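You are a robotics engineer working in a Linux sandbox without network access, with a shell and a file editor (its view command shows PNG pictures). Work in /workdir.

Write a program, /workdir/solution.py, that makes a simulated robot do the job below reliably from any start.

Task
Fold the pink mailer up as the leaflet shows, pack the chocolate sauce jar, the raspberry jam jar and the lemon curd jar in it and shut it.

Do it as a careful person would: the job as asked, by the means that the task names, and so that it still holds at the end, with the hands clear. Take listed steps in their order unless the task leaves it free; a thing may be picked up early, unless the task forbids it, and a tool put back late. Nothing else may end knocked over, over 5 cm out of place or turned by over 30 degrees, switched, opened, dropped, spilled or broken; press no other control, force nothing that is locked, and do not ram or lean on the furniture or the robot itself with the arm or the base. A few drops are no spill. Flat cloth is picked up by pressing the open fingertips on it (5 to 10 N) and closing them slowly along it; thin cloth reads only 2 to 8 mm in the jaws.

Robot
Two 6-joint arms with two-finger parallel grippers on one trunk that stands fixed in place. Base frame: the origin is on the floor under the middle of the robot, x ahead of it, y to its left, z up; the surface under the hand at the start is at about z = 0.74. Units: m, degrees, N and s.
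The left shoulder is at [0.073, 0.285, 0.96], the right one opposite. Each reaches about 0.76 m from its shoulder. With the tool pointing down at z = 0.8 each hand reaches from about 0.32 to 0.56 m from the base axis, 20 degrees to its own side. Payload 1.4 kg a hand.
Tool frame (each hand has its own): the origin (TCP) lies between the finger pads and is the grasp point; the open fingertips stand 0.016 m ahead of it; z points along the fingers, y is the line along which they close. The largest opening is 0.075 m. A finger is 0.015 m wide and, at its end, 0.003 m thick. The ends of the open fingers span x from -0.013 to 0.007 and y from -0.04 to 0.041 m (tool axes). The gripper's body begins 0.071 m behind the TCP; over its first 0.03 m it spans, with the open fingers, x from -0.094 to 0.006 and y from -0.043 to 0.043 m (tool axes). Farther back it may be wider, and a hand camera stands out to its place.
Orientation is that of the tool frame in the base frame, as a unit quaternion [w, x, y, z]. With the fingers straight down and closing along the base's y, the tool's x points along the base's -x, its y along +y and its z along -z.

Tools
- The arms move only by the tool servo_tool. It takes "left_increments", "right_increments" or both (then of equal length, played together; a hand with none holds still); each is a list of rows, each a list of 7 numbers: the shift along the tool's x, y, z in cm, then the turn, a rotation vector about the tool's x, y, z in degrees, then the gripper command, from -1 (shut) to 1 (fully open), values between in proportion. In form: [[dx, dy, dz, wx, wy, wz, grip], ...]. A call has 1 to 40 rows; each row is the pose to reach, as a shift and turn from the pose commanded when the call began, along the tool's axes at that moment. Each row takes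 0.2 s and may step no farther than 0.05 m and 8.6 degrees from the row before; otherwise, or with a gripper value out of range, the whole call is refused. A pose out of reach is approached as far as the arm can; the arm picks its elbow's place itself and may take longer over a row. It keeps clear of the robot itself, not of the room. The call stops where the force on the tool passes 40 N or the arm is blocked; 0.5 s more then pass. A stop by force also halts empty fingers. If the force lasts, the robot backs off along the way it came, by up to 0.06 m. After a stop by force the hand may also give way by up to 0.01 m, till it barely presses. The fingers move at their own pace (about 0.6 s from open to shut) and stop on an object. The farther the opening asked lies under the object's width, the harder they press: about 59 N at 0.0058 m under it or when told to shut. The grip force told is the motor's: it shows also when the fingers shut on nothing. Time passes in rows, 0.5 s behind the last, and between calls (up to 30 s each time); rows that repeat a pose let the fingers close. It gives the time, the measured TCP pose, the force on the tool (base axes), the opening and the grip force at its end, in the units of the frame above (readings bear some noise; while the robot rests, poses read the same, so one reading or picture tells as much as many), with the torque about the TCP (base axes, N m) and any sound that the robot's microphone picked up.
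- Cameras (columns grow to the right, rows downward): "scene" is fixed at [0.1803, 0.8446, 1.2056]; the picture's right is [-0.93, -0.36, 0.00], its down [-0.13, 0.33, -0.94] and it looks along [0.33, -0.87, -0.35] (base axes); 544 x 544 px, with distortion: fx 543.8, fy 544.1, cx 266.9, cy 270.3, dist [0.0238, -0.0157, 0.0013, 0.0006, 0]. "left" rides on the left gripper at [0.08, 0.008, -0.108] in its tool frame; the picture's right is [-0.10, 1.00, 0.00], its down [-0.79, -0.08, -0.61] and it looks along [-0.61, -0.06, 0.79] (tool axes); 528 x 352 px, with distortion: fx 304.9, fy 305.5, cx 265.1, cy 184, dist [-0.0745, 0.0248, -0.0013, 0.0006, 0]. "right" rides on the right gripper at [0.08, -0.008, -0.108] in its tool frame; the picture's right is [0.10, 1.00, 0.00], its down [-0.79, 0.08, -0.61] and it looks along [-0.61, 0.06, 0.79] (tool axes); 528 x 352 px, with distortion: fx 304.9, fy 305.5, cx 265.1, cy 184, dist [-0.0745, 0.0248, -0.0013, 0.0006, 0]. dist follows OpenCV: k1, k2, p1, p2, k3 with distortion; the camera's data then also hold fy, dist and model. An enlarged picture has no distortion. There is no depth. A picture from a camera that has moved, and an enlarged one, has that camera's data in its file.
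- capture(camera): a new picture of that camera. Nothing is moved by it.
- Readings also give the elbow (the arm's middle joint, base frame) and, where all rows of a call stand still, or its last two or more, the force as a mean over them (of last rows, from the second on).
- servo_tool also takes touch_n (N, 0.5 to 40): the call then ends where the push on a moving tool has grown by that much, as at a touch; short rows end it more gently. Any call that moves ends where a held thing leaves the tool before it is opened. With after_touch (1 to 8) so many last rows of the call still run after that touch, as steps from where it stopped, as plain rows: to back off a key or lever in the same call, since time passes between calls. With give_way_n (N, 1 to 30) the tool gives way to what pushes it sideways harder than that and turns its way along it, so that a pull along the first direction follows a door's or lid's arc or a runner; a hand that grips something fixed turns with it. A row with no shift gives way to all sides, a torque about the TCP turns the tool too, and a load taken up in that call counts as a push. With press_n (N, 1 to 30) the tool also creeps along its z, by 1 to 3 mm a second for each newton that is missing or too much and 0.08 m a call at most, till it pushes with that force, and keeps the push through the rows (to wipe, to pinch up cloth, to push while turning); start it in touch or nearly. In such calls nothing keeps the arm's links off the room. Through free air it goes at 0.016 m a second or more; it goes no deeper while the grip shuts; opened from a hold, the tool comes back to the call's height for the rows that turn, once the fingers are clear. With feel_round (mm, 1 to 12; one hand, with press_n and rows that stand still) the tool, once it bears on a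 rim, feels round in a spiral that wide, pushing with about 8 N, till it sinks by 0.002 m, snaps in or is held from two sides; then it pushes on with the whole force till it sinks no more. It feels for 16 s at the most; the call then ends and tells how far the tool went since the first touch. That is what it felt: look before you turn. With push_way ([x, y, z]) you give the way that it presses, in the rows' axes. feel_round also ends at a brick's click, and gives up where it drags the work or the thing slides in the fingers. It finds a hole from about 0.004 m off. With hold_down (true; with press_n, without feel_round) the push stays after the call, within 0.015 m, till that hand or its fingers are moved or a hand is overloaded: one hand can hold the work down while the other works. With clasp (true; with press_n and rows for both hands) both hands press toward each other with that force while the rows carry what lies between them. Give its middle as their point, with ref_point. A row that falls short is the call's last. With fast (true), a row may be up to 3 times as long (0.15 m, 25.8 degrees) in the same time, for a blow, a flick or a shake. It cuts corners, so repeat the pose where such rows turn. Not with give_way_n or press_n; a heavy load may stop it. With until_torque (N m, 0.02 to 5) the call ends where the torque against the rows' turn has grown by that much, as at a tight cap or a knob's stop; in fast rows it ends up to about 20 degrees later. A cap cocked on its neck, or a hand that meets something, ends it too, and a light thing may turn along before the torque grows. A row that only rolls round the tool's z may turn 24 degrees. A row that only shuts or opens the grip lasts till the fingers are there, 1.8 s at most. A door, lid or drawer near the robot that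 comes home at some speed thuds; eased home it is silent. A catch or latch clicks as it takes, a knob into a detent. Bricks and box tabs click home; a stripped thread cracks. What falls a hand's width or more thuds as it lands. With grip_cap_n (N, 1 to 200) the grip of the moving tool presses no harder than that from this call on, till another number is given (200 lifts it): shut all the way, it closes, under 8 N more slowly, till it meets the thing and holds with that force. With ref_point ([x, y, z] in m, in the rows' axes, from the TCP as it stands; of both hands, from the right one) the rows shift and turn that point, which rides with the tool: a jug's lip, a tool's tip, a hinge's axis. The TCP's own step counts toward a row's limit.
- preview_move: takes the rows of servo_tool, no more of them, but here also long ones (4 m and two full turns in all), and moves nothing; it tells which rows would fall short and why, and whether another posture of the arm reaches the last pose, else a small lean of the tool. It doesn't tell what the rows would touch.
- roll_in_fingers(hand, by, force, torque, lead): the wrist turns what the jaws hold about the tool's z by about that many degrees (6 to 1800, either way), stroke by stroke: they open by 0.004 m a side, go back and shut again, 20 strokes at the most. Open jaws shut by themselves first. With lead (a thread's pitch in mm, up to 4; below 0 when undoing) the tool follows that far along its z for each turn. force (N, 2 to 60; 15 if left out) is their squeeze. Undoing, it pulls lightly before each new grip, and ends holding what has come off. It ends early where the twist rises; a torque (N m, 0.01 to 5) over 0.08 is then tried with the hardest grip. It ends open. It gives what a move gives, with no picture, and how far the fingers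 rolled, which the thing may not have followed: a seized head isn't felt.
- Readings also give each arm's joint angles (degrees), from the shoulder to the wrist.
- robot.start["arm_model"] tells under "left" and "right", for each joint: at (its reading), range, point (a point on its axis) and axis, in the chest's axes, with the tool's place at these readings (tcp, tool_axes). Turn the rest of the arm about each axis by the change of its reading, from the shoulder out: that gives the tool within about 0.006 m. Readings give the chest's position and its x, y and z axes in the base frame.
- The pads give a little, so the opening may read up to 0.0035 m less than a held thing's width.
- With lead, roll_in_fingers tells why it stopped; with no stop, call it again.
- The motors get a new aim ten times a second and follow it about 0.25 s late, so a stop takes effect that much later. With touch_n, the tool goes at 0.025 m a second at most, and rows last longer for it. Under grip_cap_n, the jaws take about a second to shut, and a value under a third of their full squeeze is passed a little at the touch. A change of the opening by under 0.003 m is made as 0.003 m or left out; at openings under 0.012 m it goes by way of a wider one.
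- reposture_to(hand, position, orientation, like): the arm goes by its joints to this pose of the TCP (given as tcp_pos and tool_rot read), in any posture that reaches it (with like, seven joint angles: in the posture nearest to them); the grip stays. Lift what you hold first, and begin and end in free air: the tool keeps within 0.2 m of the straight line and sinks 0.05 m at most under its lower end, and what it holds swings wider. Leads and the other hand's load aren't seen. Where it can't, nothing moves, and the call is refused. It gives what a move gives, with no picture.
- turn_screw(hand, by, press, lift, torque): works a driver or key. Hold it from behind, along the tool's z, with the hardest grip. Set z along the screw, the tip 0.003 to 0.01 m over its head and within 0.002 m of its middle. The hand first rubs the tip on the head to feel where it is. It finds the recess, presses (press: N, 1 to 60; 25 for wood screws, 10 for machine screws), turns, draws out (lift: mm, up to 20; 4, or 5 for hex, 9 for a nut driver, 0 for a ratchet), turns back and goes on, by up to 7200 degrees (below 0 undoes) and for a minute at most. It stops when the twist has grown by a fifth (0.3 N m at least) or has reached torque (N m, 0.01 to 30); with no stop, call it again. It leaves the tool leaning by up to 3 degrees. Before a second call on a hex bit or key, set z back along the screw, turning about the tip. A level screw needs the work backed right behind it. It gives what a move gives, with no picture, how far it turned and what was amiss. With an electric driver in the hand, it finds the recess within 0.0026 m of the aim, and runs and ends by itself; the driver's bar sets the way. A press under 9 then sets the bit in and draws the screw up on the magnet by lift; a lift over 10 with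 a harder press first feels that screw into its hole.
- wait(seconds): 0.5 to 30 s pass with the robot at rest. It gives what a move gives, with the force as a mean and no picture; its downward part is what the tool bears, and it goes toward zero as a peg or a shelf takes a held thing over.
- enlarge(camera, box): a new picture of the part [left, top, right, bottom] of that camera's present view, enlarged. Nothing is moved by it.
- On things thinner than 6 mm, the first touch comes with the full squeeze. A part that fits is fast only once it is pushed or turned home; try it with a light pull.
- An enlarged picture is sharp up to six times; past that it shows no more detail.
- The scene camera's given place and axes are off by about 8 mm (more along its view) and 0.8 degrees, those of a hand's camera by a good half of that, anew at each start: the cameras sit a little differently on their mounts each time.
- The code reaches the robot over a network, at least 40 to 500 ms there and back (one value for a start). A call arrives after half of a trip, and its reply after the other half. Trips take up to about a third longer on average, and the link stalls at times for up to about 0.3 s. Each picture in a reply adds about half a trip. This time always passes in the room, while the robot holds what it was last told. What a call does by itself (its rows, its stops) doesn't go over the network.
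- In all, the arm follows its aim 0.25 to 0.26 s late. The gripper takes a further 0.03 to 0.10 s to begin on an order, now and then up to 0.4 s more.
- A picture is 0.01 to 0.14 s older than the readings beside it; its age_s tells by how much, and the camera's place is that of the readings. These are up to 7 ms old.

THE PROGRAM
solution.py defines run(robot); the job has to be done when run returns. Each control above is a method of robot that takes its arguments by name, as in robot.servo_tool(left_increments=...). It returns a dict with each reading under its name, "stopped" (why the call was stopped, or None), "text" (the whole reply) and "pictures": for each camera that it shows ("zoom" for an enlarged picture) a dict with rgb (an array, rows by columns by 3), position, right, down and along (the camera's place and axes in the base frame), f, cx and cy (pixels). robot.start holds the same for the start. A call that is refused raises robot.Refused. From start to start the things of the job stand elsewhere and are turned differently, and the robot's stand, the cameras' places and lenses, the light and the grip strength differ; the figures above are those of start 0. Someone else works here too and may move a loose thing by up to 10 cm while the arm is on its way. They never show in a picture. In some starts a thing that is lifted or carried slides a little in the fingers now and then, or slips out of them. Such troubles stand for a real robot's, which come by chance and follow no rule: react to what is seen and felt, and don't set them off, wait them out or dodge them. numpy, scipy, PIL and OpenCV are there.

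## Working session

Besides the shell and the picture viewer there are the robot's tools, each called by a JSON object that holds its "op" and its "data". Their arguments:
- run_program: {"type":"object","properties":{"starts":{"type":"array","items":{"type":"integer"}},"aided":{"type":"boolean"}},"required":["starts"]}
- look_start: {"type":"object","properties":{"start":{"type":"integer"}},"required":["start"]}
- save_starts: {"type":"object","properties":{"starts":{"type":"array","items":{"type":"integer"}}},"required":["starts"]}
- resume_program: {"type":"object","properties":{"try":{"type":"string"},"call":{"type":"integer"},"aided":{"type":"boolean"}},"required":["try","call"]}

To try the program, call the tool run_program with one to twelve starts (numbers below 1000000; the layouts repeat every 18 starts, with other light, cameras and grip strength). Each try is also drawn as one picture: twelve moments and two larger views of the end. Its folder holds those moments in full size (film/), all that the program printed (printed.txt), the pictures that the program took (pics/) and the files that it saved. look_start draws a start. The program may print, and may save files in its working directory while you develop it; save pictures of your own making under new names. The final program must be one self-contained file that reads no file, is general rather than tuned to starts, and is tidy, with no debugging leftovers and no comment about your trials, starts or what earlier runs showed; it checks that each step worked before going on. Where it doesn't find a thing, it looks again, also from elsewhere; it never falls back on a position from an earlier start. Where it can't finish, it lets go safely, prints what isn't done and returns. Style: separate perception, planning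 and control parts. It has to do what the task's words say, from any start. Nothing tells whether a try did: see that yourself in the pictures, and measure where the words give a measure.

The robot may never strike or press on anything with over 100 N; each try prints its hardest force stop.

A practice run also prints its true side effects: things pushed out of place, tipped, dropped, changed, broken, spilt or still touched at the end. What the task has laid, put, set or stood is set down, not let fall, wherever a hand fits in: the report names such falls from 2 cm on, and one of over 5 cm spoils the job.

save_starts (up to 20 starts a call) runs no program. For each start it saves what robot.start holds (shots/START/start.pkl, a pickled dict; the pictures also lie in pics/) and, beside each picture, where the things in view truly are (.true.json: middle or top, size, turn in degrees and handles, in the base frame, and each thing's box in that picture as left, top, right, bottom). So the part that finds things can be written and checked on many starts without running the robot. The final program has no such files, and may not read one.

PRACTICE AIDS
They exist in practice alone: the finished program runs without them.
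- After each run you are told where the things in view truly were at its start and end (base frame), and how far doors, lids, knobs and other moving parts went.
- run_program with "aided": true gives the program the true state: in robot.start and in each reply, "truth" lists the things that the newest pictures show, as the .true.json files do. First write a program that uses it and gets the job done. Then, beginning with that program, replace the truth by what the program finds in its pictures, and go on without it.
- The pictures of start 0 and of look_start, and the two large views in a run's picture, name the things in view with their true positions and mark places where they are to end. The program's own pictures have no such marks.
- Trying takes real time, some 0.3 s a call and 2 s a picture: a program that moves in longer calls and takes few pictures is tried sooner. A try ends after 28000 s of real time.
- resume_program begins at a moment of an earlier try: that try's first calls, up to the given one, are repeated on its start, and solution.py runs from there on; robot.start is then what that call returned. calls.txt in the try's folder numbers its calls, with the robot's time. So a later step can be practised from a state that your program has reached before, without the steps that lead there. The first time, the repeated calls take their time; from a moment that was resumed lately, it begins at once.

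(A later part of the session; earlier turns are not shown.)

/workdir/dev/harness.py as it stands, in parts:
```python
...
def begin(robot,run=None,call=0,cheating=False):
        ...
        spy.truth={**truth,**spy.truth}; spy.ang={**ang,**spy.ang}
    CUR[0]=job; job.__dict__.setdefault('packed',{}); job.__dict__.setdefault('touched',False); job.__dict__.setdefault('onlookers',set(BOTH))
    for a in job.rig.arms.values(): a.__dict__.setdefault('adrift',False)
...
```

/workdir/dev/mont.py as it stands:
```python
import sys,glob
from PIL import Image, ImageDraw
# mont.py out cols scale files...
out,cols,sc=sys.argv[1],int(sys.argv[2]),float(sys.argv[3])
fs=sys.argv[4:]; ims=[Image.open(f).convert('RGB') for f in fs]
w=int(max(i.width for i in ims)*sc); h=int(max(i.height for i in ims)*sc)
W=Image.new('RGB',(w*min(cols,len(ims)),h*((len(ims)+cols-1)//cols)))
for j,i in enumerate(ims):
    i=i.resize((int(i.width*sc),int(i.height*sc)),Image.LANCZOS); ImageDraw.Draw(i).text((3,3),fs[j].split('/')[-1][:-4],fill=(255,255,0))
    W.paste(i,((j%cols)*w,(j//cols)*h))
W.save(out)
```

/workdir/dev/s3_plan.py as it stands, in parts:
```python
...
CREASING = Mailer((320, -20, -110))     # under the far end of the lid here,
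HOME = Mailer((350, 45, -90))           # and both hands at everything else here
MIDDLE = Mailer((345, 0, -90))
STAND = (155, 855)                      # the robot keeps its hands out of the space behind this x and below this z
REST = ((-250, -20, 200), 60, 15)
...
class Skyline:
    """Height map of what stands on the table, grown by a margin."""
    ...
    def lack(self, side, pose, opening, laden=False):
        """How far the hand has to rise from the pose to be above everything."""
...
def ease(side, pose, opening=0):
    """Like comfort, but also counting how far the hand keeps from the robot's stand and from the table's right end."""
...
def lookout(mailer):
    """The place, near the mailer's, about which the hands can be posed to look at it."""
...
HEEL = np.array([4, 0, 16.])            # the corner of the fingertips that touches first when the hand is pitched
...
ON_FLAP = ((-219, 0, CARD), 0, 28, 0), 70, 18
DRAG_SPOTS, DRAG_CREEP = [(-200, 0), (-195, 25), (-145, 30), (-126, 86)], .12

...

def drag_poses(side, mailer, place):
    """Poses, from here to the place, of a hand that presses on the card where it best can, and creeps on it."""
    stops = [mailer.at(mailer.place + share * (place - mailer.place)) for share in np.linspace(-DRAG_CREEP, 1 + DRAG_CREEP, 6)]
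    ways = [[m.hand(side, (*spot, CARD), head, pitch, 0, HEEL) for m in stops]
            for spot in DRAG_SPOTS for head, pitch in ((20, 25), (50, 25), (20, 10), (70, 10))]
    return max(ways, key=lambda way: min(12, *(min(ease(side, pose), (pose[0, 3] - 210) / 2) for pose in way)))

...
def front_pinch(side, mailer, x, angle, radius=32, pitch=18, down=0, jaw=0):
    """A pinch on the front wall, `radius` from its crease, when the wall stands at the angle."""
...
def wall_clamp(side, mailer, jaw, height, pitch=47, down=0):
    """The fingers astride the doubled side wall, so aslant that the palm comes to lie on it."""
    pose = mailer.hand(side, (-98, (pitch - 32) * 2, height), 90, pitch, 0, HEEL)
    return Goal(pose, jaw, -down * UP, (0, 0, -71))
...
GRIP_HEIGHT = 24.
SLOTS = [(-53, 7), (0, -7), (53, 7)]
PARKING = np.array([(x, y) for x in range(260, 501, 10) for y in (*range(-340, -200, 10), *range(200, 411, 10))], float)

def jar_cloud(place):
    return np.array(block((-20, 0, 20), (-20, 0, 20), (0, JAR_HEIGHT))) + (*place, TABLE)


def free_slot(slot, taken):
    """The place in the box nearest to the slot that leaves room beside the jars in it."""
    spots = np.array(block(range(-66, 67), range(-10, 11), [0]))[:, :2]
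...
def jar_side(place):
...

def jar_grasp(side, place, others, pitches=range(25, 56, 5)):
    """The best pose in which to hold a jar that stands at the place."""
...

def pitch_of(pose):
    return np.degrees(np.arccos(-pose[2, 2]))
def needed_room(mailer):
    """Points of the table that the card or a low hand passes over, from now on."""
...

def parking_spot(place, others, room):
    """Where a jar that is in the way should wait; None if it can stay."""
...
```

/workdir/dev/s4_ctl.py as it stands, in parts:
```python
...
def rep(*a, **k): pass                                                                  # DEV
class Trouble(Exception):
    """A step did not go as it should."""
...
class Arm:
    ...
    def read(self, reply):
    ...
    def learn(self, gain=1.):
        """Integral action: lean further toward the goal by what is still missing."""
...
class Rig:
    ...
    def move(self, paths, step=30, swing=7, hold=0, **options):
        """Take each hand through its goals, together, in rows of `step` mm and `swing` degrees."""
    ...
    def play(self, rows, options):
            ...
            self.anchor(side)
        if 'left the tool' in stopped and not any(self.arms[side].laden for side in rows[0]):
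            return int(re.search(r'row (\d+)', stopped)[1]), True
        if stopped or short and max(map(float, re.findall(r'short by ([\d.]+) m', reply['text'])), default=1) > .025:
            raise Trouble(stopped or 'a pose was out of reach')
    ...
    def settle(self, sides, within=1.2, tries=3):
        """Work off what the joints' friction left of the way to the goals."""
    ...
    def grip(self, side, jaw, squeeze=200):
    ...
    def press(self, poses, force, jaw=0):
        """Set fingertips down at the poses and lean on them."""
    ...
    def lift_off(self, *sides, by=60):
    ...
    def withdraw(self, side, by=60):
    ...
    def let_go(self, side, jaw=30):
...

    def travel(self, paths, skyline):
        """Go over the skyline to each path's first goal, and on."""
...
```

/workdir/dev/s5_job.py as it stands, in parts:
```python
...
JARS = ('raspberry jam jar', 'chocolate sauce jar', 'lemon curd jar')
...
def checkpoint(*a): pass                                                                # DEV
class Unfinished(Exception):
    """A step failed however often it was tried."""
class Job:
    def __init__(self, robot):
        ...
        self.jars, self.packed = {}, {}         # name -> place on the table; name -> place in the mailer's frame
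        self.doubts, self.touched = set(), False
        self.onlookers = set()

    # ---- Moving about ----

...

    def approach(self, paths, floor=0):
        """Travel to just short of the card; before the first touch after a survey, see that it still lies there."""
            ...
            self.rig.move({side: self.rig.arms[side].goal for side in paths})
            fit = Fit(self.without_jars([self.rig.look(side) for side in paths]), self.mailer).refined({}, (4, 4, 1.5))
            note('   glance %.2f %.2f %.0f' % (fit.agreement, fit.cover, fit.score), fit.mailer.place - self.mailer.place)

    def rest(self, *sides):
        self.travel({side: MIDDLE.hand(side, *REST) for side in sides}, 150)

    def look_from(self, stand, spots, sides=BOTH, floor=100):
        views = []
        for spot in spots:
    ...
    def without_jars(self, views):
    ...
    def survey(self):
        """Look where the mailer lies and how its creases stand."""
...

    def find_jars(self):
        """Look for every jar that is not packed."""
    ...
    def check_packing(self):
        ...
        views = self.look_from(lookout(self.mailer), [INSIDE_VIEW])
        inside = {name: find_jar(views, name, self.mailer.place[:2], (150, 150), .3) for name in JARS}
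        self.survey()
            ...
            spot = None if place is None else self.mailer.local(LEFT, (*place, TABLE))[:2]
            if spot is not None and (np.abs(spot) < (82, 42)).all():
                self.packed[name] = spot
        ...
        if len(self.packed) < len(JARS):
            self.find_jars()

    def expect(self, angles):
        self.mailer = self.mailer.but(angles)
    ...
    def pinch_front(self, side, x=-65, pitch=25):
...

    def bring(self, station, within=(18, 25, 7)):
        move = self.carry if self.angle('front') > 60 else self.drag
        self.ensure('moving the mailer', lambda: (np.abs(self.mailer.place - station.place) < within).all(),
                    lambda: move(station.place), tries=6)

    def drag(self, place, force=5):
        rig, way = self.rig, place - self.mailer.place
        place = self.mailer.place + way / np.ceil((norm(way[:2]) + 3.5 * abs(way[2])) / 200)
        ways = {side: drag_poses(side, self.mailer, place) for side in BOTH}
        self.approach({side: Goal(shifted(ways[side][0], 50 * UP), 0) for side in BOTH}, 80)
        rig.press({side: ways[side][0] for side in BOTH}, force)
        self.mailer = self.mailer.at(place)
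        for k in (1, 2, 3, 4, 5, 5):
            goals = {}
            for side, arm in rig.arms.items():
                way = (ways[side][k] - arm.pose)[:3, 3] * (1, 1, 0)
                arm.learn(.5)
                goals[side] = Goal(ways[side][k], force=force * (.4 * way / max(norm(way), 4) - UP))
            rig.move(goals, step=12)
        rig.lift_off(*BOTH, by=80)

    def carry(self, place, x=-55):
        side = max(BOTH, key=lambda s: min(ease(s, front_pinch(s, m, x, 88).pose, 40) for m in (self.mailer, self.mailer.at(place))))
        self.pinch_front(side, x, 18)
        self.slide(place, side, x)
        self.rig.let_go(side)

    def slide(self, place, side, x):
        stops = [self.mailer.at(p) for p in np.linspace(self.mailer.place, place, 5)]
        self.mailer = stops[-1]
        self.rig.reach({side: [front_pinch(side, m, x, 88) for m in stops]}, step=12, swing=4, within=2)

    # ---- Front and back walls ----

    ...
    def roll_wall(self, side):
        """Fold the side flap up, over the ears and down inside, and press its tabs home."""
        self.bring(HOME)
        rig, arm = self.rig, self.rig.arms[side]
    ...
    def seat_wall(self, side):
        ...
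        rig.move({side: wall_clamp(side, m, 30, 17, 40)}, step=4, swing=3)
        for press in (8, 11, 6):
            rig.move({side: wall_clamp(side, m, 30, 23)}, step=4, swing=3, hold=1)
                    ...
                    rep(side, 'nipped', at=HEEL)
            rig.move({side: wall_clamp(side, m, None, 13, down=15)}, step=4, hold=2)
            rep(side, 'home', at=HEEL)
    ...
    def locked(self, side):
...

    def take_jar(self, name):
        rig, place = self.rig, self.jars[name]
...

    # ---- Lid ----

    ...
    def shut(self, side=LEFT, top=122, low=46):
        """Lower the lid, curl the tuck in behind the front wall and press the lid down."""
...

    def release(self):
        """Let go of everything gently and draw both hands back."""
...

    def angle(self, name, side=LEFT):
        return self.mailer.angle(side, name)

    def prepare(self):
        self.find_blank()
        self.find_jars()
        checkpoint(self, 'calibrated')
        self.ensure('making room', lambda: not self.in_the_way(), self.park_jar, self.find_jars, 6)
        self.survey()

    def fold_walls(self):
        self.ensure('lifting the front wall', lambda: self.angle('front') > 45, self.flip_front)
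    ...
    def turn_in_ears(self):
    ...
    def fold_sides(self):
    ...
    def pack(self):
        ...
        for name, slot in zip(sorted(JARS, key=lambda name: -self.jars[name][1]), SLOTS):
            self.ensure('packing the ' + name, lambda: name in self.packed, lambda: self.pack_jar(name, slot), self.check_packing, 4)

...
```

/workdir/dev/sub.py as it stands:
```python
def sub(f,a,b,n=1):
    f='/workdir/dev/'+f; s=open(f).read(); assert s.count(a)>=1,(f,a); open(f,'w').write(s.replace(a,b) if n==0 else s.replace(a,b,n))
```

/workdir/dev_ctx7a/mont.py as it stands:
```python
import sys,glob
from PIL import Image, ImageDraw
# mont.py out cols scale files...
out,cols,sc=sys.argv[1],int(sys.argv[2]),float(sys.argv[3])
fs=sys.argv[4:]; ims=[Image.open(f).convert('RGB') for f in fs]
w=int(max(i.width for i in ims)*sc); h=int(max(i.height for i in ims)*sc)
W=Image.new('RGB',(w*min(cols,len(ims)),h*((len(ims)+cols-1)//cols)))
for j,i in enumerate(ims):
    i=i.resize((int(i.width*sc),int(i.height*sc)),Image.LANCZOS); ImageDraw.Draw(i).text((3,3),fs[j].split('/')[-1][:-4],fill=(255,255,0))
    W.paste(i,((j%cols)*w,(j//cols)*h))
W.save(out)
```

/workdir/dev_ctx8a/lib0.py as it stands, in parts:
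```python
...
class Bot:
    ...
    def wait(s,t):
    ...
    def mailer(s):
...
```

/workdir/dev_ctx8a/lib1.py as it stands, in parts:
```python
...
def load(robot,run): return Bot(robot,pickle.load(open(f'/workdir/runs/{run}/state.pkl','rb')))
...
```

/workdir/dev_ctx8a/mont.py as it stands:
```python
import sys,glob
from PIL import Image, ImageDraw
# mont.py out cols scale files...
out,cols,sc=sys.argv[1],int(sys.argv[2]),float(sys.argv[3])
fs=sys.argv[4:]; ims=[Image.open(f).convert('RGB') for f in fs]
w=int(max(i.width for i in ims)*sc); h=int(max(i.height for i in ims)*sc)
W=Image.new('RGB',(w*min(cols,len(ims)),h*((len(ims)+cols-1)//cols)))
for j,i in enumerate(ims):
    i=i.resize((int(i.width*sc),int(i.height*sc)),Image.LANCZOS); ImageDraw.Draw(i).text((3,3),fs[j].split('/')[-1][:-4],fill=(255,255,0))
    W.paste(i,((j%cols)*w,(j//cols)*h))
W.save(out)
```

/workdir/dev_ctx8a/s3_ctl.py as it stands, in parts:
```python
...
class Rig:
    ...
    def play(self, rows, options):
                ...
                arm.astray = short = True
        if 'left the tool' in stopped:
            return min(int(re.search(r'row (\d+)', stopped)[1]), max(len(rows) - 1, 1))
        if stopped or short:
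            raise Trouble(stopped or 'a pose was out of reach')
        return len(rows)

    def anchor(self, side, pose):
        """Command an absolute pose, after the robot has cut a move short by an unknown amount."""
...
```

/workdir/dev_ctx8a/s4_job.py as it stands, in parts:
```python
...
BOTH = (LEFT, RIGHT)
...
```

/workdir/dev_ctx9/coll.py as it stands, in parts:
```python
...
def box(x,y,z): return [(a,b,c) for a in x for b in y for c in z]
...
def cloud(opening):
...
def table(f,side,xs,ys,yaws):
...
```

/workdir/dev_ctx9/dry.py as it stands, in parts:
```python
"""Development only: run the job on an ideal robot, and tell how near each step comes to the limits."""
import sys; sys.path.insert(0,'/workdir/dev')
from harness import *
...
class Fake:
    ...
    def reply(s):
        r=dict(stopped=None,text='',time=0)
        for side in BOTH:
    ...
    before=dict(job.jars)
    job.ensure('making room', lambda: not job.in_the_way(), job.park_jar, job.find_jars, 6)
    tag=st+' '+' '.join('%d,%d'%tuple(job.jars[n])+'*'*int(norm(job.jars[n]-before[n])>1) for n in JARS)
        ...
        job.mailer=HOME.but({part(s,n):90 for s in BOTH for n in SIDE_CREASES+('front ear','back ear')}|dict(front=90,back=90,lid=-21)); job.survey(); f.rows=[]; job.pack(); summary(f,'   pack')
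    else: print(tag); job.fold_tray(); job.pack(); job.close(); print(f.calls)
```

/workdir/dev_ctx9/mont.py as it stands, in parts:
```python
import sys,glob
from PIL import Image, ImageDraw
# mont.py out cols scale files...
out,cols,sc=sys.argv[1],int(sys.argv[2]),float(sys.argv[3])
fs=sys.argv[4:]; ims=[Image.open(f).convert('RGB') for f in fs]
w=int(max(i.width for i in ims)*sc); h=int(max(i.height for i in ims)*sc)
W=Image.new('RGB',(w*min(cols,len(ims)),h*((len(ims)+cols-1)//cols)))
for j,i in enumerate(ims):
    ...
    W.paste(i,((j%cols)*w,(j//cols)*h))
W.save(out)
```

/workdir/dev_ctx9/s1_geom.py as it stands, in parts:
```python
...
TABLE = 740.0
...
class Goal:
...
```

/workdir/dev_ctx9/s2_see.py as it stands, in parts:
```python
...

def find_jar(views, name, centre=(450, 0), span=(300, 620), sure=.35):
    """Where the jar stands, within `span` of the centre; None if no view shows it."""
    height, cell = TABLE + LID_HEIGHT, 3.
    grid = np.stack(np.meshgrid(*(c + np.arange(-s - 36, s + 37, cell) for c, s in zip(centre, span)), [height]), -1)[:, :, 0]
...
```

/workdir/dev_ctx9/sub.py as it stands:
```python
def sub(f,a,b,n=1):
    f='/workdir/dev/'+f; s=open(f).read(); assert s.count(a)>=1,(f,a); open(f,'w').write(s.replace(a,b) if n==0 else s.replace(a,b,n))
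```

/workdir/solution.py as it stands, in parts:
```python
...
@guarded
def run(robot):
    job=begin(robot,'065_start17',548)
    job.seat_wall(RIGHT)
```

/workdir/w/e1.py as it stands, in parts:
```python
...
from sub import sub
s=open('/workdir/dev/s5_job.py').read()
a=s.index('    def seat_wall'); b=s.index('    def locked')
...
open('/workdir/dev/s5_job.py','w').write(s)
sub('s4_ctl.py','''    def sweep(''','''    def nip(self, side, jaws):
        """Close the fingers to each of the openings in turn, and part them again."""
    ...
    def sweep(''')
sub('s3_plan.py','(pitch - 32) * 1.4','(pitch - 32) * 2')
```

```bash
cd /workdir && cat > w/e2.py <<'EOF'
import sys; sys.path.insert(0,'/workdir/dev')
from sub import sub
def cut(f,a,b,new):
    f='/workdir/dev/'+f; s=open(f).read(); i=s.index(a); j=s.index(b,i) if b else len(s); open(f,'w').write(s[:i]+new+s[j:])
# --- wall
sub('s3_plan.py','(pitch - 32) * 2,','(pitch - 32) * 2.6,')
sub('s3_plan.py','''HOME = Mailer((350, 45, -90))           # and both hands at everything else here
''','''LOCKING = Mailer((358, 45, -90))        # both hands can lean on the side walls here,
HOME = Mailer((350, 45, -90))           # and get at everything else here
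''')
sub('s5_job.py','''press its tabs home."""
        self.bring(HOME)''','''press its tabs home."""
        self.bring(LOCKING, (14, 25, 7))''')
sub('s5_job.py','wall_clamp(side, m, None, 13, down=15)','wall_clamp(side, m, 19, 13, down=15)')
sub('s5_job.py','''            rig.move({side: wall_clamp(side, m, 19, 13, down=15)}''','''            rig.grip(side, 19)
            rig.move({side: wall_clamp(side, m, 19, 13, down=15)}''')
sub('s5_job.py','for press in (8, 11, 6):','for press in (8, 10, 6):')
# --- glance
cut('s5_job.py','            fit = Fit(self.without_jars([self.rig.look','    def rest(','''            fit = Fit(self.without_jars([self.rig.look(side) for side in paths]), self.mailer).refined({}, (4, 4, 1.5))
            note('   glance %.2f %.2f %.0f' % (fit.agreement, fit.cover, fit.score), fit.mailer.place - self.mailer.place)
            moved = fit.agreement < .4 or fit.cover < .7 or norm(fit.mailer.place - self.mailer.place) > 8
            self.startled = moved and not self.startled
            if self.startled:
                raise Trouble('the mailer seems to have been moved')

''')
cut('s5_job.py','        self.doubts, self.touched = set(), False\n        self.onlookers','    # ---- Moving about','''        self.carried = None                     # name of the jar in hand, and the pose it was taken at
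        self.doubts = set()                     # creases that were worked on since the last survey
        self.touched = self.startled = False
        self.onlookers = set()

''')
# --- bring
cut('s5_job.py','    def bring(','    def slide(','''    def bring(self, station, within=(18, 25, 7)):
        self.ensure('moving the mailer', lambda: (np.abs(self.mailer.place - station.place) < within).all(),
                    lambda: self.move_mailer(station.place), tries=7)

    def move_mailer(self, place, x=-55):
        """Drag the flat blank; take the tray by its front wall, unless that is too near the robot."""
        if self.angle('front') < 60:
            return self.drag(place, BOTH, ON_BLANK, 5)
        ends = self.mailer, self.mailer.at(place)
        room, side = max((min(ease(s, front_pinch(s, m, x, 88).pose, 40) for m in ends), s) for s in BOTH)
        if room < 8 and self.mailer.place[0] < place[0] - 40 and not self.packed:
            return self.drag(np.r_[place[:2], self.mailer.place[2]], [side], IN_TRAY, 8)
        self.pinch_front(side, x, 18)
        self.slide(place, side, x)
        self.rig.let_go(side)

    def drag(self, place, sides, spots, force):
        rig, way = self.rig, place - self.mailer.place
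        place = self.mailer.place + way / np.ceil((norm(way[:2]) + 3.5 * abs(way[2])) / 200)
        ways = {side: drag_poses(side, self.mailer, place, spots) for side in sides}
        self.approach({side: Goal(shifted(ways[side][0], 50 * UP), 0) for side in sides}, 80)
        rig.press({side: ways[side][0] for side in sides}, force)
        self.mailer = self.mailer.at(place)
        for k in (1, 2, 3, 4, 5, 5):
            goals = {}
            for side in sides:
                way = (ways[side][k] - rig.arms[side].pose)[:3, 3] * (1, 1, 0)
                rig.arms[side].learn(.5)
                goals[side] = Goal(ways[side][k], force=force * (.4 * way / max(norm(way), 4) - UP))
            rig.move(goals, step=12)
        rig.lift_off(*sides, by=80)

''')
sub('s3_plan.py','DRAG_SPOTS, DRAG_CREEP = [(-200, 0), (-195, 25), (-145, 30), (-126, 86)], .12','''
# Ways to press on the card and drag it: (x, y, head, pitch); the fingers creep on it by a share of the way.
ON_BLANK = [(*spot, *bearing) for spot in ((-200, 0), (-195, 25), (-145, 30), (-126, 86))
            for bearing in ((20, 25), (50, 25), (20, 10), (70, 10))]
IN_TRAY = [(-15, 0, 0, 15)]
DRAG_CREEP = .12''')
sub('s3_plan.py','def drag_poses(side, mailer, place):','def drag_poses(side, mailer, place, spots):')
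cut('s3_plan.py','    ways = [[m.hand(side, (*spot, CARD)','    return max(ways','''    ways = [[m.hand(side, (x, y, CARD), head, pitch, 0, HEEL) for m in stops] for x, y, head, pitch in spots]
''')
# --- jars
sub('s2_see.py','def find_jar(views, name, centre=(450, 0), span=(300, 620), sure=.35):','def find_jar(views, name, centre=(450, 0), span=(300, 620), sure=.35, floor=TABLE):')
sub('s2_see.py','height, cell = TABLE + LID_HEIGHT, 3.','height, cell = floor + LID_HEIGHT, 3.')
sub('s5_job.py','(150, 150), .3) for','(150, 150), .3, TABLE + CARD) for')
sub('s5_job.py','''(np.abs(spot) < (82, 42)).all()''','''(np.abs(spot) < (82, 42)).all()''')
sub('s3_plan.py','SLOTS = [(-53, 7), (0, -7), (53, 7)]','''SLOTS = [(-52, 9), (0, -9), (52, 9)]
UPRIGHT, ASLANT = (25, 30, 36), (25, 30, 36, 45)        # pitches of a hand that fit in the box, and all that are used''')
cut('s3_plan.py','def jar_grasp(','def pitch_of','''def jar_grasp(side, place, things, pitches):
    """The best pose in which to hold a jar that stands at the place among other things, and the reach left over."""
    things = cKDTree(things)

    def rated(head, pitch):
        pose = frame(hand_rotation(head, pitch), (*place, TABLE + GRIP_HEIGHT))
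        room = things.query(hand_points(side, pose, OPENING), distance_upper_bound=20)[0].min()
        reach = min(ease(side, shifted(pose, rise * UP), OPENING) for rise in (0, 60))
        return min(reach, 8) + min(room, 20) / 2 - abs(head) / 45 - pitch / 10, pose, reach
    return max((rated(head, pitch) for head in range(-90, 91, 15) for pitch in pitches), key=lambda r: r[0])[1:]


''')
cut('s3_plan.py','def jar_cloud','def free_slot','''def jar_cloud(place):
    ring = JAR_RADIUS * polar(np.arange(0, 360, 30)).T
    return np.array([(x, y, z) for x, y in ring for z in (0, JAR_HEIGHT / 2, JAR_HEIGHT)]) + (*place, TABLE)


''')
cut('s3_plan.py','def parking_spot(',None,'''def handy(place):
    """Whether a jar can be taken there with a hand that fits in the box."""
    return jar_grasp(jar_side(place), place, np.zeros((1, 3)), UPRIGHT)[1] > 3


def parking_spot(place, others, room):
    """Where a jar should wait, out of the way and within easy reach."""
    spots = PARKING[np.sign(PARKING[:, 1]) == np.sign(place[1])]
    free = np.min([room.query(spots)[0], *(norm(spots - other) - 35 for other in others)], axis=0)
    return spots[np.argmax(np.minimum(free, JAR_RADIUS + 40) - norm(spots - place) / 30)]
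''')
cut('s5_job.py','    def take_jar(','    # ---- Lid','''    def take_jar(self, name, pitches):
        rig, place = self.rig, self.jars[name]
        side = jar_side(place)
        pose, _ = jar_grasp(side, place, self.things(name), pitches)
        self.travel({side: Goal(shifted(pose, 70 * UP), OPENING)}, 60)
        rig.move({side: rig.arms[side].goal})
        seen = find_jar([rig.look(side)], name, place, (24, 24), .22)
        if seen is None or norm(seen - place) > 25:
            raise Trouble(f'the {name} has been moved')
        pose = shifted(pose, (*(seen - place), 0))
        rig.reach({side: pose}, step=15, within=2.5)
        rig.grip(side, 0, 30)
        rep(side, 'took ' + name, at=(0, 0, 0))
        if not 37 < rig.arms[side].opening < 47:
            raise Trouble(f'the {name} is not in the fingers')
        rig.arms[side].laden, self.carried = True, (name, pose)
        del self.jars[name]
        rig.move({side: shifted(pose, 15 * UP)}, step=10)
        return side, pose

    def set_jar(self, side, pose, jaw=OPENING):
        """Lower the jar in hand until it stands, and let go of it."""
        rig, arm = self.rig, self.rig.arms[side]
        rig.move({side: shifted(pose, 18 * UP)}, step=15, hold=1)
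        rig.settle([side], 1.5)
        hanging = arm.load[2]
        for rise in (10, 4, -3):
            rig.move({side: shifted(pose, rise * UP)}, step=4, hold=1)
            rep(side, 'lowered', at=(0, 0, 0))
            if arm.load[2] > hanging + 7:
                break
        arm.laden, self.jars[self.carried[0]] = False, pose[:2, 3]
        rig.grip(side, jaw)
        rig.move({side: shifted(pose, 75 * UP)}, step=12)

    def parking(self, name):
        return parking_spot(self.jars[name], [place for key, place in self.jars.items() if key != name], needed_room(self.mailer))

    def in_the_way(self):
        room = needed_room(self.mailer)
        return [name for name, place in self.jars.items() if room.query(place)[0] < JAR_RADIUS + 22 and norm(self.parking(name) - place) > 15]

    def park_jar(self, name):
        spot = self.parking(name)
        side, pose = self.take_jar(name, ASLANT)
        pose, _ = jar_grasp(side, spot, self.things(), [pitch_of(pose)])
        self.travel({side: shifted(pose, 18 * UP)}, 10)
        self.set_jar(side, pose)

    def pack_jar(self, name, slot):
        if not handy(self.jars[name]):
            return self.park_jar(name)
        self.bring(HOME)
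        rig, m = self.rig, self.mailer
        side, pose = self.take_jar(name, UPRIGHT)
        slot = free_slot(slot, self.packed.values())
        pose = m.hand(side, (-side * slot[0], slot[1], GRIP_HEIGHT + CARD), 0, pitch_of(pose), at=(0, 0, 0))
        self.travel({side: shifted(pose, m.vector(side, (-165 + side * slot[0], -10, 15)))}, 10)
        rig.move({side: [shifted(pose, m.vector(side, (-155 + side * slot[0], -5, 85))), shifted(pose, 85 * UP)]}, step=25)
        rig.settle([side], 2)
        self.set_jar(side, pose, 54)

''')
cut('s5_job.py','    def travel(self','    def approach','''    def things(self, but=None):
        """Points all over what stands on the table."""
        jars = [jar_cloud(place) for name, place in self.jars.items() if name != but]
        return np.concatenate([self.mailer.cloud() if self.mailer else np.zeros((0, 3)), *jars])

    def travel(self, paths, floor=0):
        """Go over everything on the table; a hand that has only been looking gets out of the way."""
        paths, self.onlookers = {side: MIDDLE.hand(side, *REST) for side in self.onlookers} | paths, set()
        self.rig.travel(paths, Skyline(self.things(), floor))

''')
cut('s5_job.py','    def release(','    def angle(','''    def put_back(self, side):
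        """Set the jar in hand down where it was taken or, failing that, where the hand is."""
        pose = self.carried[1]
        try:
            self.travel({side: shifted(pose, 18 * UP)}, 10)
        except Trouble:
            pose = self.rig.arms[side].pose
            pose = shifted(pose, UP * (TABLE + GRIP_HEIGHT - pose[2, 3]))
        if self.rig.arms[side].laden:
            self.set_jar(side, pose)

    def release(self):
        """Let go of everything gently and draw both hands back."""
        rig = self.rig
        for side, arm in rig.arms.items():
            try:
                arm.trim = np.zeros(6)
                if arm.laden:
                    self.put_back(side)
                rig.move({side: Goal(arm.pose, min(arm.opening + 22, OPENING))}, step=8, hold=2)
                if self.mailer and Skyline(self.mailer.cloud(), 60).lack(side, arm.pose, arm.opening) > 0:
                    rig.withdraw(side)
            except Trouble as trouble:
                note('release', trouble)
                print(f'letting go: {trouble}')

    def attempt(self, what, act):
        try:
            act()
            return True
        except Trouble as trouble:
            print(f'{what}: {trouble}')
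            note('TROUBLE', trouble)
            self.release()
            return False

    def look(self, how):
        if not any(self.attempt('looking', how) for _ in range(3)):
            raise Unfinished('looking at the work')

    def ensure(self, what, done, act, look=None, tries=4):
        """Act, and look at the outcome, until it is done."""
        while not done():
            if not tries:
                raise Unfinished(what)
            tries -= 1
            note('--', what, tries)
            self.attempt(what, act)
            self.look(look or self.survey)
            checkpoint(self, what)

''')
cut('s5_job.py','    def prepare(','    def fold_walls','''    def prepare(self):
        self.look(self.find_blank)
        self.look(self.find_jars)
        checkpoint(self, 'calibrated')
        self.ensure('making room', lambda: not self.in_the_way(), lambda: self.park_jar(self.in_the_way()[0]), self.find_jars, 7)
        self.look(self.survey)

''')
sub('s5_job.py','''        self.find_jars()
        for name, slot''','''        self.look(self.find_jars)
        for name, slot''')
sub('s5_job.py','self.check_packing, 4)','self.check_packing, 6)')
sub('s4_ctl.py','''        if 'left the tool' in stopped and not any(self.arms[side].laden for side in rows[0]):
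            return int(re.search(r'row (\\d+)', stopped)[1]), True
''','''        if 'left the tool' in stopped:
            laden = [self.arms[side] for side in rows[0] if self.arms[side].laden]
            if not laden:
                return int(re.search(r'row (\\d+)', stopped)[1]), True
            for arm in laden:
                arm.laden = False
''')
sub('harness.py',"job.__dict__.setdefault('packed',{});","job.__dict__.setdefault('packed',{}); job.__dict__.setdefault('startled',False);")
sub('dry.py',"r=dict(stopped=None,text='',time=0)","r=dict(stopped=None,text='click, click',time=0)")
sub('dry.py',"job.fold_tray(); job.pack()","job.fold_walls(); job.turn_in_ears(); job.fold_sides(); job.pack()")
sub('dry.py',"job.park_jar, job.find_jars","lambda: job.park_jar(job.in_the_way()[0]), job.find_jars")
EOF
python3 w/e2.py && cd dev && time python3 dry.py 13
```

```text
making room                        jar  0 cf 11 gd 116 leaf  76 y  440 | jar167 cf 11 gd 131 leaf 319 y -349 gap (384, 'hand', 'hand') rows 71
making room                        jar199 cf 11 gd 131 leaf 316 y  349 | jar  0 cf 11 gd  56 leaf 270 y -397 gap (391, 'hand', 'cam') rows 87
13 450,380* 370,-360 270,-330*
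moving the mailer                  jar 72 cf 24 gd  63 leaf  41 y  349 | jar 58 cf 25 gd  15 leaf 163 y -368 gap (213, 'finger', 'finger') rows 101
lifting the front wall: the front wall would not lift
lifting the front wall             jar184 cf 31 gd  65 leaf 254 y  346 | jar137 cf 31 gd  19 leaf 195 y -368 gap (124, 'hand', 'hand') rows 184
folding the front wall             jar184 cf 31 gd  65 leaf 254 y  346 | jar137 cf 12 gd   5 leaf  71 y -368 gap (138, 'hand', 'hand') rows 86
folding the back wall              jar 27 cf 14 gd  62 leaf  78 y  373 | jar100 cf 19 gd  17 leaf 156 y -380 gap (104, 'link', 'hand') rows 285
moving the mailer                  jar174 cf 30 gd  54 leaf 259 y  393 | jar148 cf 31 gd  63 leaf 259 y -371 gap (213, 'finger', 'finger') rows 70
folding the right ears             jar 61 cf 21 gd  53 leaf 162 y  452 | jar 60 cf 19 gd  19 leaf 132 y -338 gap (179, 'hand', 'hand') rows 201
folding the left ears              jar 38 cf  9 gd  19 leaf  36 y  399 | jar 13 cf 33 gd  55 leaf 191 y -368 gap (188, 'hand', 'hand') rows 206
raising the left outer wall        jar 19 cf 30 gd  44 leaf 164 y  489 | jar148 cf 33 gd  55 leaf 259 y -303 gap (107, 'finger', 'hand') rows 125
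raising the right outer wall       jar169 cf 30 gd  53 leaf 257 y  393 | jar 29 cf 31 gd  44 leaf 213 y -392 gap (104, 'hand', 'finger') rows 124
locking the right inner wall       jar111 cf 17 gd  63 leaf 184 y  393 | jar 65 cf 31 gd  21 leaf 168 y -382 gap (87, 'cam', 'hand') rows 196
locking the left inner wall        jar 56 cf 26 gd  16 leaf 167 y  477 | jar148 cf 33 gd  55 leaf 255 y -303 gap (72, 'hand', 'hand') rows 163
opening the lid                    jar174 cf 30 gd  59 leaf 145 y  393 | jar143 cf 33 gd  55 leaf 255 y -303 gap (83, 'hand', 'hand') rows 105
packing the raspberry jam jar      jar354 cf 11 gd  63 leaf  94 y  440 | jar147 cf 11 gd  63 leaf 259 y -349 gap (86, 'hand', 'hand') rows 149
packing the lemon curd jar         jar482 cf 30 gd  63 leaf 259 y  393 | jar 32 cf 23 gd  18 leaf 191 y -383 gap (86, 'hand', 'hand') rows 144
packing the chocolate sauce jar    jar 99 cf 30 gd  63 leaf 259 y  393 | jar 99 cf 27 gd  63 leaf 173 y -402 gap (86, 'hand', 'hand') rows 144
folding the left wing              jar 99 cf 21 gd  63 leaf  95 y  393 | jar 99 cf 18 gd  63 leaf 182 y -303 gap (56, 'hand', 'hand') rows 117
folding the right wing             jar 99 cf 16 gd  63 leaf 197 y  393 | jar 99 cf 27 gd  63 leaf 139 y -338 gap (57, 'hand', 'hand') rows 117
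folding the tuck                   jar 99 cf 15 gd  63 leaf 197 y  393 | jar 99 cf 31 gd  63 leaf 259 y -338 gap (213, 'finger', 'finger') rows 88
shutting the lid                   jar 99 cf 19 gd  31 leaf 188 y  393 | jar 99 cf  8 gd  63 leaf  35 y -338 gap (56, 'hand', 'fore') rows 165
565
real	0m13.970s
user	0m12.879s
sys	0m0.562s
```

```bash
cd /workdir && cat > w/e3.py <<'EOF'
import sys; sys.path.insert(0,'/workdir/dev')
from sub import sub
def cut(f,a,b,new):
    f='/workdir/dev/'+f; s=open(f).read(); i=s.index(a); j=s.index(b,i) if b else len(s); open(f,'w').write(s[:i]+new+s[j:])
cut('s5_job.py','    def find_jars(','    def expect(','''    def in_box(self, place):
        return self.locked(LEFT) and (np.abs(self.mailer.local(LEFT, (*place, TABLE))[:2]) < (82, 42)).all()

    def saw_jar(self, name, place):
        if self.in_box(place):
            self.packed[name] = self.mailer.local(LEFT, (*place, TABLE))[:2]
            self.jars.pop(name, None)
        else:
            self.jars[name] = place

    def find_jars(self):
        """Look for every jar that is not packed."""
        views, missing = [], [name for name in JARS if name not in self.packed]
        for spots in JAR_LOOKOUTS:
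            views += self.look_from(MIDDLE, spots) if missing else []
            for name in list(missing):
                if (place := find_jar(views, name)) is not None:
                    self.saw_jar(name, place)
                    missing.remove(name)
        if missing:
            raise Unfinished('finding the ' + ' and the '.join(missing))

    def check_packing(self):
        """Look into the box for the jars that should be in it, and around it for the others."""
        views = self.look_from(lookout(self.mailer), [INSIDE_VIEW])
        due = [name for name in JARS if name not in self.jars or self.in_box(self.jars[name])]
        self.survey()
        self.packed = {}
        for name in due:
            place = find_jar(views, name, self.mailer.place[:2], (100, 100), .3, TABLE + CARD)
            if place is not None and self.in_box(place):
                self.saw_jar(name, place)
        self.find_jars()

''')
open('/workdir/dev/s5_job.py','a').write('''

def run(robot):
    job = Job(robot)
    stages = {'finding the things': job.prepare, 'the front and back walls': job.fold_walls, 'the ears': job.turn_in_ears,
              'the side walls': job.fold_sides, 'packing the jars': job.pack, 'shutting the lid': job.close}
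    try:
        for name in list(stages):
            stages[name]()
            del stages[name]
    except Unfinished as step:
        print(f'Gave up on {step}. Not done: {", ".join(stages)}.')
    else:
        print('The mailer is folded, packed and shut.')
    job.attempt('drawing the hands back', lambda: job.rest(*BOTH))
''')
open('/workdir/dev/build.py','w').write('''"""Development only: join the parts into one file without the hooks."""
import ast, re, sys
text=''
for name in ('s1_geom','s2_see','s3_plan','s4_ctl','s5_job'):
    s=open(f'/workdir/dev/{name}.py').read()
    s=re.sub(r'^from s\\d_\\w+ import \\*\\n+','',s)
    lines=s.split('\\n'); drop=set()
    for n in ast.walk(ast.parse(s)):
        if isinstance(n,ast.Expr) and isinstance(n.value,ast.Call) and getattr(n.value.func,'id','') in('note','rep','checkpoint','cheat'):
            drop|=set(range(n.lineno-1,n.end_lineno))
    text+='\\n'.join(l for k,l in enumerate(lines) if k not in drop and not l.endswith('# DEV')).rstrip()+'\\n\\n\\n'
text=re.sub(r'\\n{4,}','\\n\\n\\n',text).rstrip()+'\\n'
text=re.sub(r'([^\\n])\\n\\n(class |def )',r'\\1\\n\\n\\n\\2',text)
compile(text,'solution.py','exec')
out=sys.argv[1] if len(sys.argv)>1 else '/workdir/solution.py'
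open(out,'w').write(text); print(out,text.count('\\n'),'lines; longest',max(map(len,text.split('\\n'))))
''')
EOF
python3 w/e3.py && python3 dev/build.py w/built.py && grep -n "note\b\|rep(\|DEV\|cheat\|checkpoint" w/built.py; cd dev && time python3 dry.py 0 1 2 3 4 5 6 7 8 > ../w/d1.txt & cd /workdir/dev && python3 dry.py 9 10 11 12 13 14 15 16 17 > ../w/d2.txt; wait; cat ../w/d1.txt ../w/d2.txt | sed 's/ gap.*//'
```

```text
w/built.py 1845 lines; longest 144
0 450,380* 418,-403 380,-340*      jar  0 cf 11 gd  65 leaf  72 y  440 | jar  0 cf 10 gd  28 leaf 215 y -390
   pack                            jar 99 cf 11 gd  63 leaf  94 y  440 | jar 99 cf 11 gd  59 leaf 173 y -445
1 444,390 440,-340* 270,-330*      jar 53 cf 11 gd  35 leaf  67 y  377 | jar  0 cf  7 gd  26 leaf 130 y -400
   pack                            jar 99 cf 11 gd  63 leaf 100 y  450 | jar 99 cf 11 gd  19 leaf 173 y -383
2 470,410* 450,-340* 270,-330*     jar  0 cf 11 gd  63 leaf  73 y  478 | jar  0 cf 11 gd  24 leaf 114 y -400
   pack                            jar 99 cf 11 gd  63 leaf  74 y  470 | jar 99 cf 11 gd  19 leaf 173 y -383
3 566,319 420,-330* 668,-158       jar 46 cf 11 gd  63 leaf  62 y  349 | jar  0 cf 11 gd  29 leaf 212 y -390
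   pack                            jar 99 cf 11 gd  63 leaf -20 y  397 | jar 99 cf  2 gd  63 leaf 111 y -383
4 450,380* 440,-340* 639,-221      jar  0 cf 11 gd  21 leaf  66 y  440 | jar  0 cf 11 gd  20 leaf 197 y -400
   pack                            jar 99 cf 11 gd  63 leaf  94 y  440 | jar 99 cf  7 gd  63 leaf 133 y -382
5 260,330* 270,-330* 363,-368      jar  0 cf 11 gd  19 leaf  62 y  480 | jar  0 cf 11 gd  21 leaf 169 y -397
   pack                            jar 99 cf 11 gd  39 leaf 172 y  480 | jar 99 cf 11 gd  18 leaf 173 y -410
6 450,380* 478,-391 460,-320*      jar  0 cf 11 gd  23 leaf  68 y  440 | jar  0 cf 11 gd  25 leaf 199 y -389
   pack                            jar 99 cf 11 gd  63 leaf  94 y  440 | jar 99 cf 11 gd  63 leaf 166 y -433
7 260,330* 440,-340* 260,-340*     jar  0 cf 11 gd  27 leaf  66 y  480 | jar  0 cf 11 gd  24 leaf 194 y -406
   pack                            jar 99 cf 11 gd  39 leaf 172 y  480 | jar 99 cf 11 gd  15 leaf 173 y -382
8 532,355 420,-330* 270,-330*      jar 65 cf 11 gd  52 leaf  63 y  389 | jar  0 cf  8 gd  30 leaf 110 y -390
   pack                            jar 99 cf 11 gd  63 leaf  13 y  415 | jar 99 cf 11 gd  20 leaf 166 y -383
9 450,380* 420,-330* 270,-330*     jar  0 cf 11 gd  63 leaf  61 y  440 | jar  0 cf 11 gd  26 leaf 179 y -397
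   pack                            jar 99 cf 11 gd  63 leaf  94 y  440 | jar 99 cf 11 gd  20 leaf 166 y -383
10 260,330* 477,-530 627,-243      jar  0 cf 11 gd  39 leaf  67 y  480 | jar209 cf 11 gd  17 leaf 210 y -368
   pack                            jar 99 cf 11 gd  39 leaf 172 y  480 | jar 99 cf 11 gd  63 leaf 151 y -573
11 450,380* 420,-330* 270,-330*    jar  0 cf 11 gd  33 leaf  56 y  440 | jar  0 cf 11 gd  17 leaf 137 y -397
   pack                            jar 99 cf 11 gd  63 leaf  94 y  440 | jar 99 cf 11 gd  20 leaf 166 y -383
12 450,380* 270,-340* 480,-340*    jar  0 cf 11 gd  25 leaf  71 y  440 | jar  0 cf 11 gd  25 leaf 175 y -406
   pack                            jar 99 cf 11 gd  63 leaf  94 y  440 | jar 99 cf 11 gd  18 leaf 166 y -382
13 450,380* 370,-360 270,-330*     jar  0 cf 11 gd  63 leaf  41 y  440 | jar  0 cf 11 gd  15 leaf 163 y -397
   pack                            jar 99 cf 11 gd  63 leaf  94 y  440 | jar 99 cf 11 gd  19 leaf 166 y -402
14 500,390* 583,-331 440,-340*     jar  0 cf 11 gd  63 leaf  27 y  450 | jar  0 cf 11 gd  22 leaf 146 y -400
   pack                            jar 99 cf 11 gd  63 leaf  45 y  450 | jar 99 cf 11 gd  63 leaf 166 y -391
15 450,380* 450,-340* 496,-522     jar  0 cf 11 gd  24 leaf  60 y  440 | jar  0 cf 11 gd  27 leaf 183 y -400
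   pack                            jar 99 cf 11 gd  63 leaf  94 y  440 | jar 99 cf 11 gd  63 leaf 173 y -565
16 450,380* 397,-354 260,-340*     jar  0 cf 11 gd  33 leaf  30 y  440 | jar  0 cf 11 gd  25 leaf 200 y -406
   pack                            jar 99 cf 11 gd  63 leaf  94 y  440 | jar 99 cf 11 gd  20 leaf 173 y -396
17 471,467 440,-340* 270,-330*     jar145 cf 11 gd  17 leaf  64 y  349 | jar  0 cf 11 gd  28 leaf 179 y -400
   pack                            jar 99 cf 11 gd  63 leaf  74 y  528 | jar 99 cf 11 gd  19 leaf 173 y -383
real	0m38.845s
user	0m37.491s
sys	0m0.590s
```

```bash
cd /workdir && ls shots/3/pics shots/10/pics && python3 dev/mont.py w/a.png 3 0.9 shots/3/pics/*scene.png shots/10/pics/*scene.png shots/15/pics/*scene.png shots/8/pics/*scene.png shots/14/pics/*scene.png shots/17/pics/*scene.png
```

```text
shots/10/pics:
000_left.json
000_left.png
000_left.true.json
000_right.json
000_right.png
000_right.true.json
000_scene.json
000_scene.png
000_scene.true.json

shots/3/pics:
000_left.json
000_left.png
000_left.true.json
000_right.json
000_right.png
000_right.true.json
000_scene.json
000_scene.png
000_scene.true.json
```

View /workdir/w/a.png

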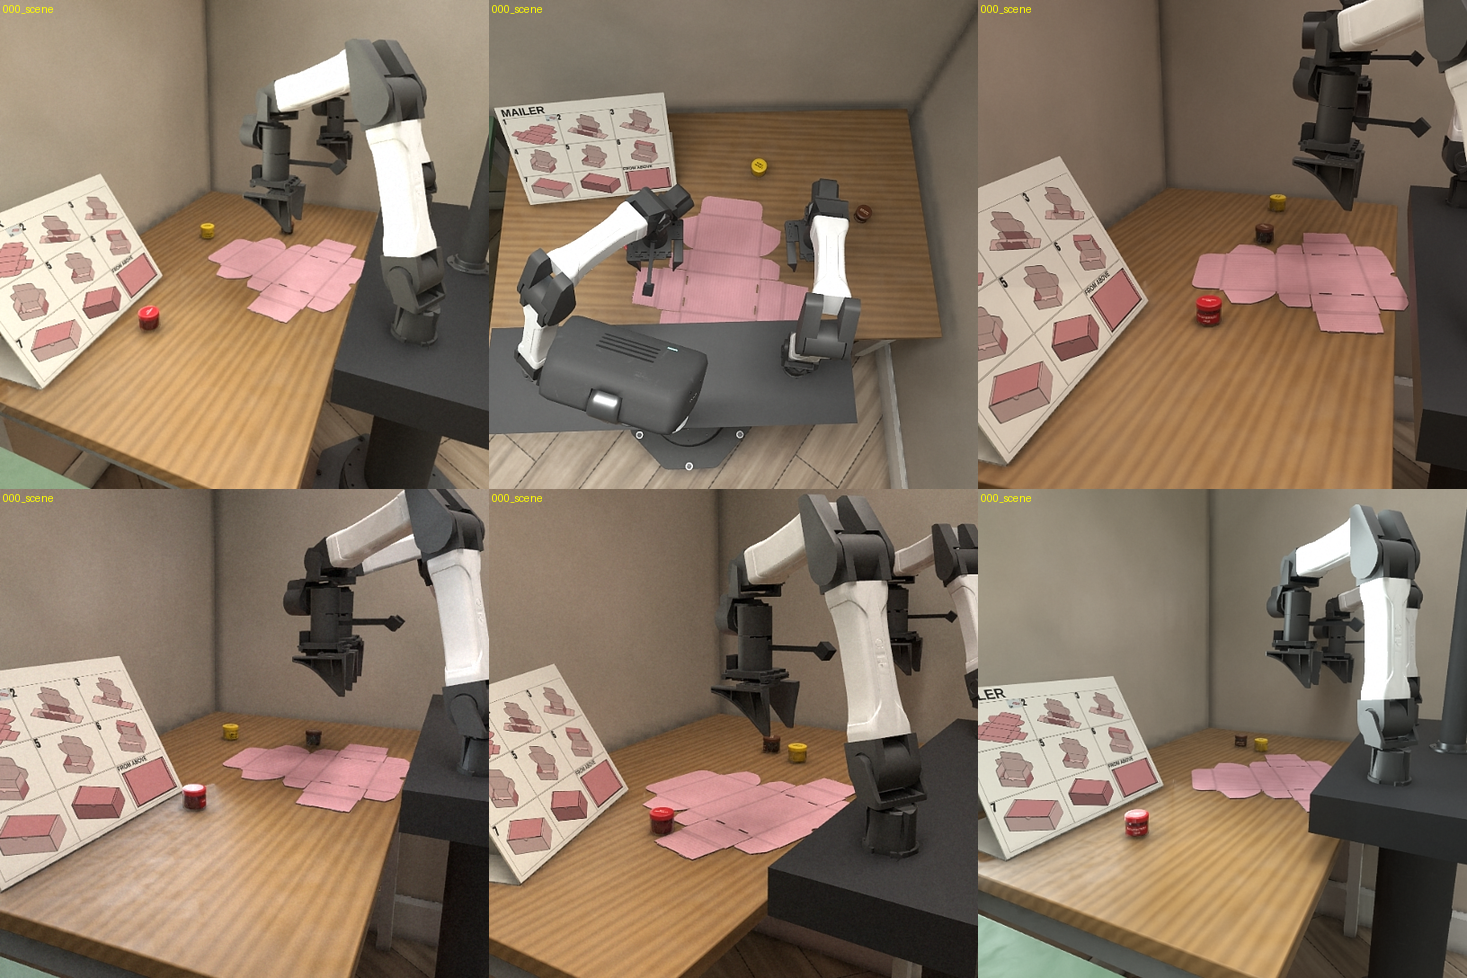

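```bash
cd /workdir && cat > solution.py <<'EOF'
import time
def run(robot):
    t=time.time()
    for _ in range(4): robot.wait(seconds=2)
    open('log.txt','w').write('%.0f %.0f\n'%(t%10000,time.time()%10000))
EOF
```

```text
(no output)
```

{"op": "run_program", "data": {"starts": [0], "aided": true}}

```text
start 0: the program ran to its end; ended at 11 s after 4 calls; force stops 0; side effects: none; picture: runs/072_start0/film.png
truly, at the start (base frame, m): pink mailer middle [0.353, -0.105, 0.741], turned -123.0 degrees; chocolate sauce jar middle [0.418, -0.403, 0.759], turned 169.0 degrees; pink mailer inside top [0.356, -0.107, 0.743], turned -123.0 degrees; raspberry jam jar middle [0.463, 0.165, 0.759], turned 155.0 degrees; lemon curd jar middle [0.548, -0.35, 0.759], turned 49.0 degrees; pink mailer front wall middle [0.279, -0.057, 0.741], turned to 0.0 degrees (shut 90.0, open 0.0); pink mailer left front ear middle [0.348, 0.047, 0.741], turned to -0.0 degrees (shut 90.0, open 0.0); pink mailer left outer wall middle [0.426, 0.008, 0.741], turned to -0.0 degrees (shut 90.0, open 0.0); pink mailer right back ear middle [0.357, -0.257, 0.741], turned to 0.0 degrees (shut 90.0, open 0.0); pink mailer right inner wall middle [0.241, -0.276, 0.741], turned to 0.0 degrees (shut 90.0, open 0.0); pink mailer left wall top middle [0.445, 0.037, 0.741], turned to 0.0 degrees (shut 90.0, open 0.0); pink mailer right wall top middle [0.26, -0.247, 0.741], turned to 0.0 degrees (shut 90.0, open 0.0); pink mailer right outer wall middle [0.279, -0.218, 0.741], turned to -0.0 degrees (shut 90.0, open 0.0); pink mailer right lid wing middle [0.436, -0.297, 0.741], turned to 0.0 degrees (shut 90.0, open 0.0); pink mailer right front ear middle [0.212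, -0.162, 0.741], turned to -0.0 degrees (shut 90.0, open 0.0); pink mailer left inner wall middle [0.464, 0.066, 0.741], turned to 0.0 degrees (shut 90.0, open 0.0)
truly, at the end (base frame, m): pink mailer middle [0.353, -0.105, 0.741], turned -123.0 degrees; chocolate sauce jar middle [0.418, -0.403, 0.759], turned 169.0 degrees; pink mailer inside top [0.356, -0.107, 0.743], turned -123.0 degrees; raspberry jam jar middle [0.463, 0.165, 0.759], turned 155.0 degrees; lemon curd jar middle [0.548, -0.35, 0.759], turned 49.0 degrees; pink mailer front wall middle [0.279, -0.057, 0.741], turned to 0.0 degrees (shut 90.0, open 0.0); pink mailer left front ear middle [0.348, 0.047, 0.741], turned to -0.0 degrees (shut 90.0, open 0.0); pink mailer left outer wall middle [0.426, 0.008, 0.741], turned to -0.0 degrees (shut 90.0, open 0.0); pink mailer right back ear middle [0.357, -0.257, 0.741], turned to 0.0 degrees (shut 90.0, open 0.0); pink mailer right inner wall middle [0.241, -0.276, 0.741], turned to 0.0 degrees (shut 90.0, open 0.0); pink mailer left wall top middle [0.445, 0.037, 0.741], turned to 0.0 degrees (shut 90.0, open 0.0); pink mailer right wall top middle [0.26, -0.247, 0.741], turned to 0.0 degrees (shut 90.0, open 0.0); pink mailer right outer wall middle [0.279, -0.218, 0.741], turned to -0.0 degrees (shut 90.0, open 0.0); pink mailer right lid wing middle [0.436, -0.297, 0.741], turned to 0.0 degrees (shut 90.0, open 0.0); pink mailer right front ear middle [0.212, -0.162, 0.741], turned to -0.0 degrees (shut 90.0, open 0.0); pink mailer left inner wall middle [0.464, 0.066, 0.741], turned to 0.0 degrees (shut 90.0, open 0.0)
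truly, parts that move: pink mailer front wall turns from 90 (shut) to 0 (open) degrees: 0 at the start, 0 to 0 on the way, 0 at the end; pink mailer left front ear turns from 90 (shut) to 0 (open) degrees: -0 at the start, -0 to -0 on the way, -0 at the end; pink mailer left outer wall turns from 90 (shut) to 0 (open) degrees: -0 at the start, -0 to -0 on the way, -0 at the end; pink mailer right back ear turns from 90 (shut) to 0 (open) degrees: 0 at the start, 0 to 0 on the way, 0 at the end; pink mailer right inner wall turns from 90 (shut) to 0 (open) degrees: 0 at the start, 0 to 0 on the way, 0 at the end; pink mailer left wall top turns from 90 (shut) to 0 (open) degrees: 0 at the start, 0 to 0 on the way, 0 at the end; pink mailer right wall top turns from 90 (shut) to 0 (open) degrees: 0 at the start, 0 to 0 on the way, 0 at the end; pink mailer right outer wall turns from 90 (shut) to 0 (open) degrees: -0 at the start, -0 to -0 on the way, -0 at the end
```

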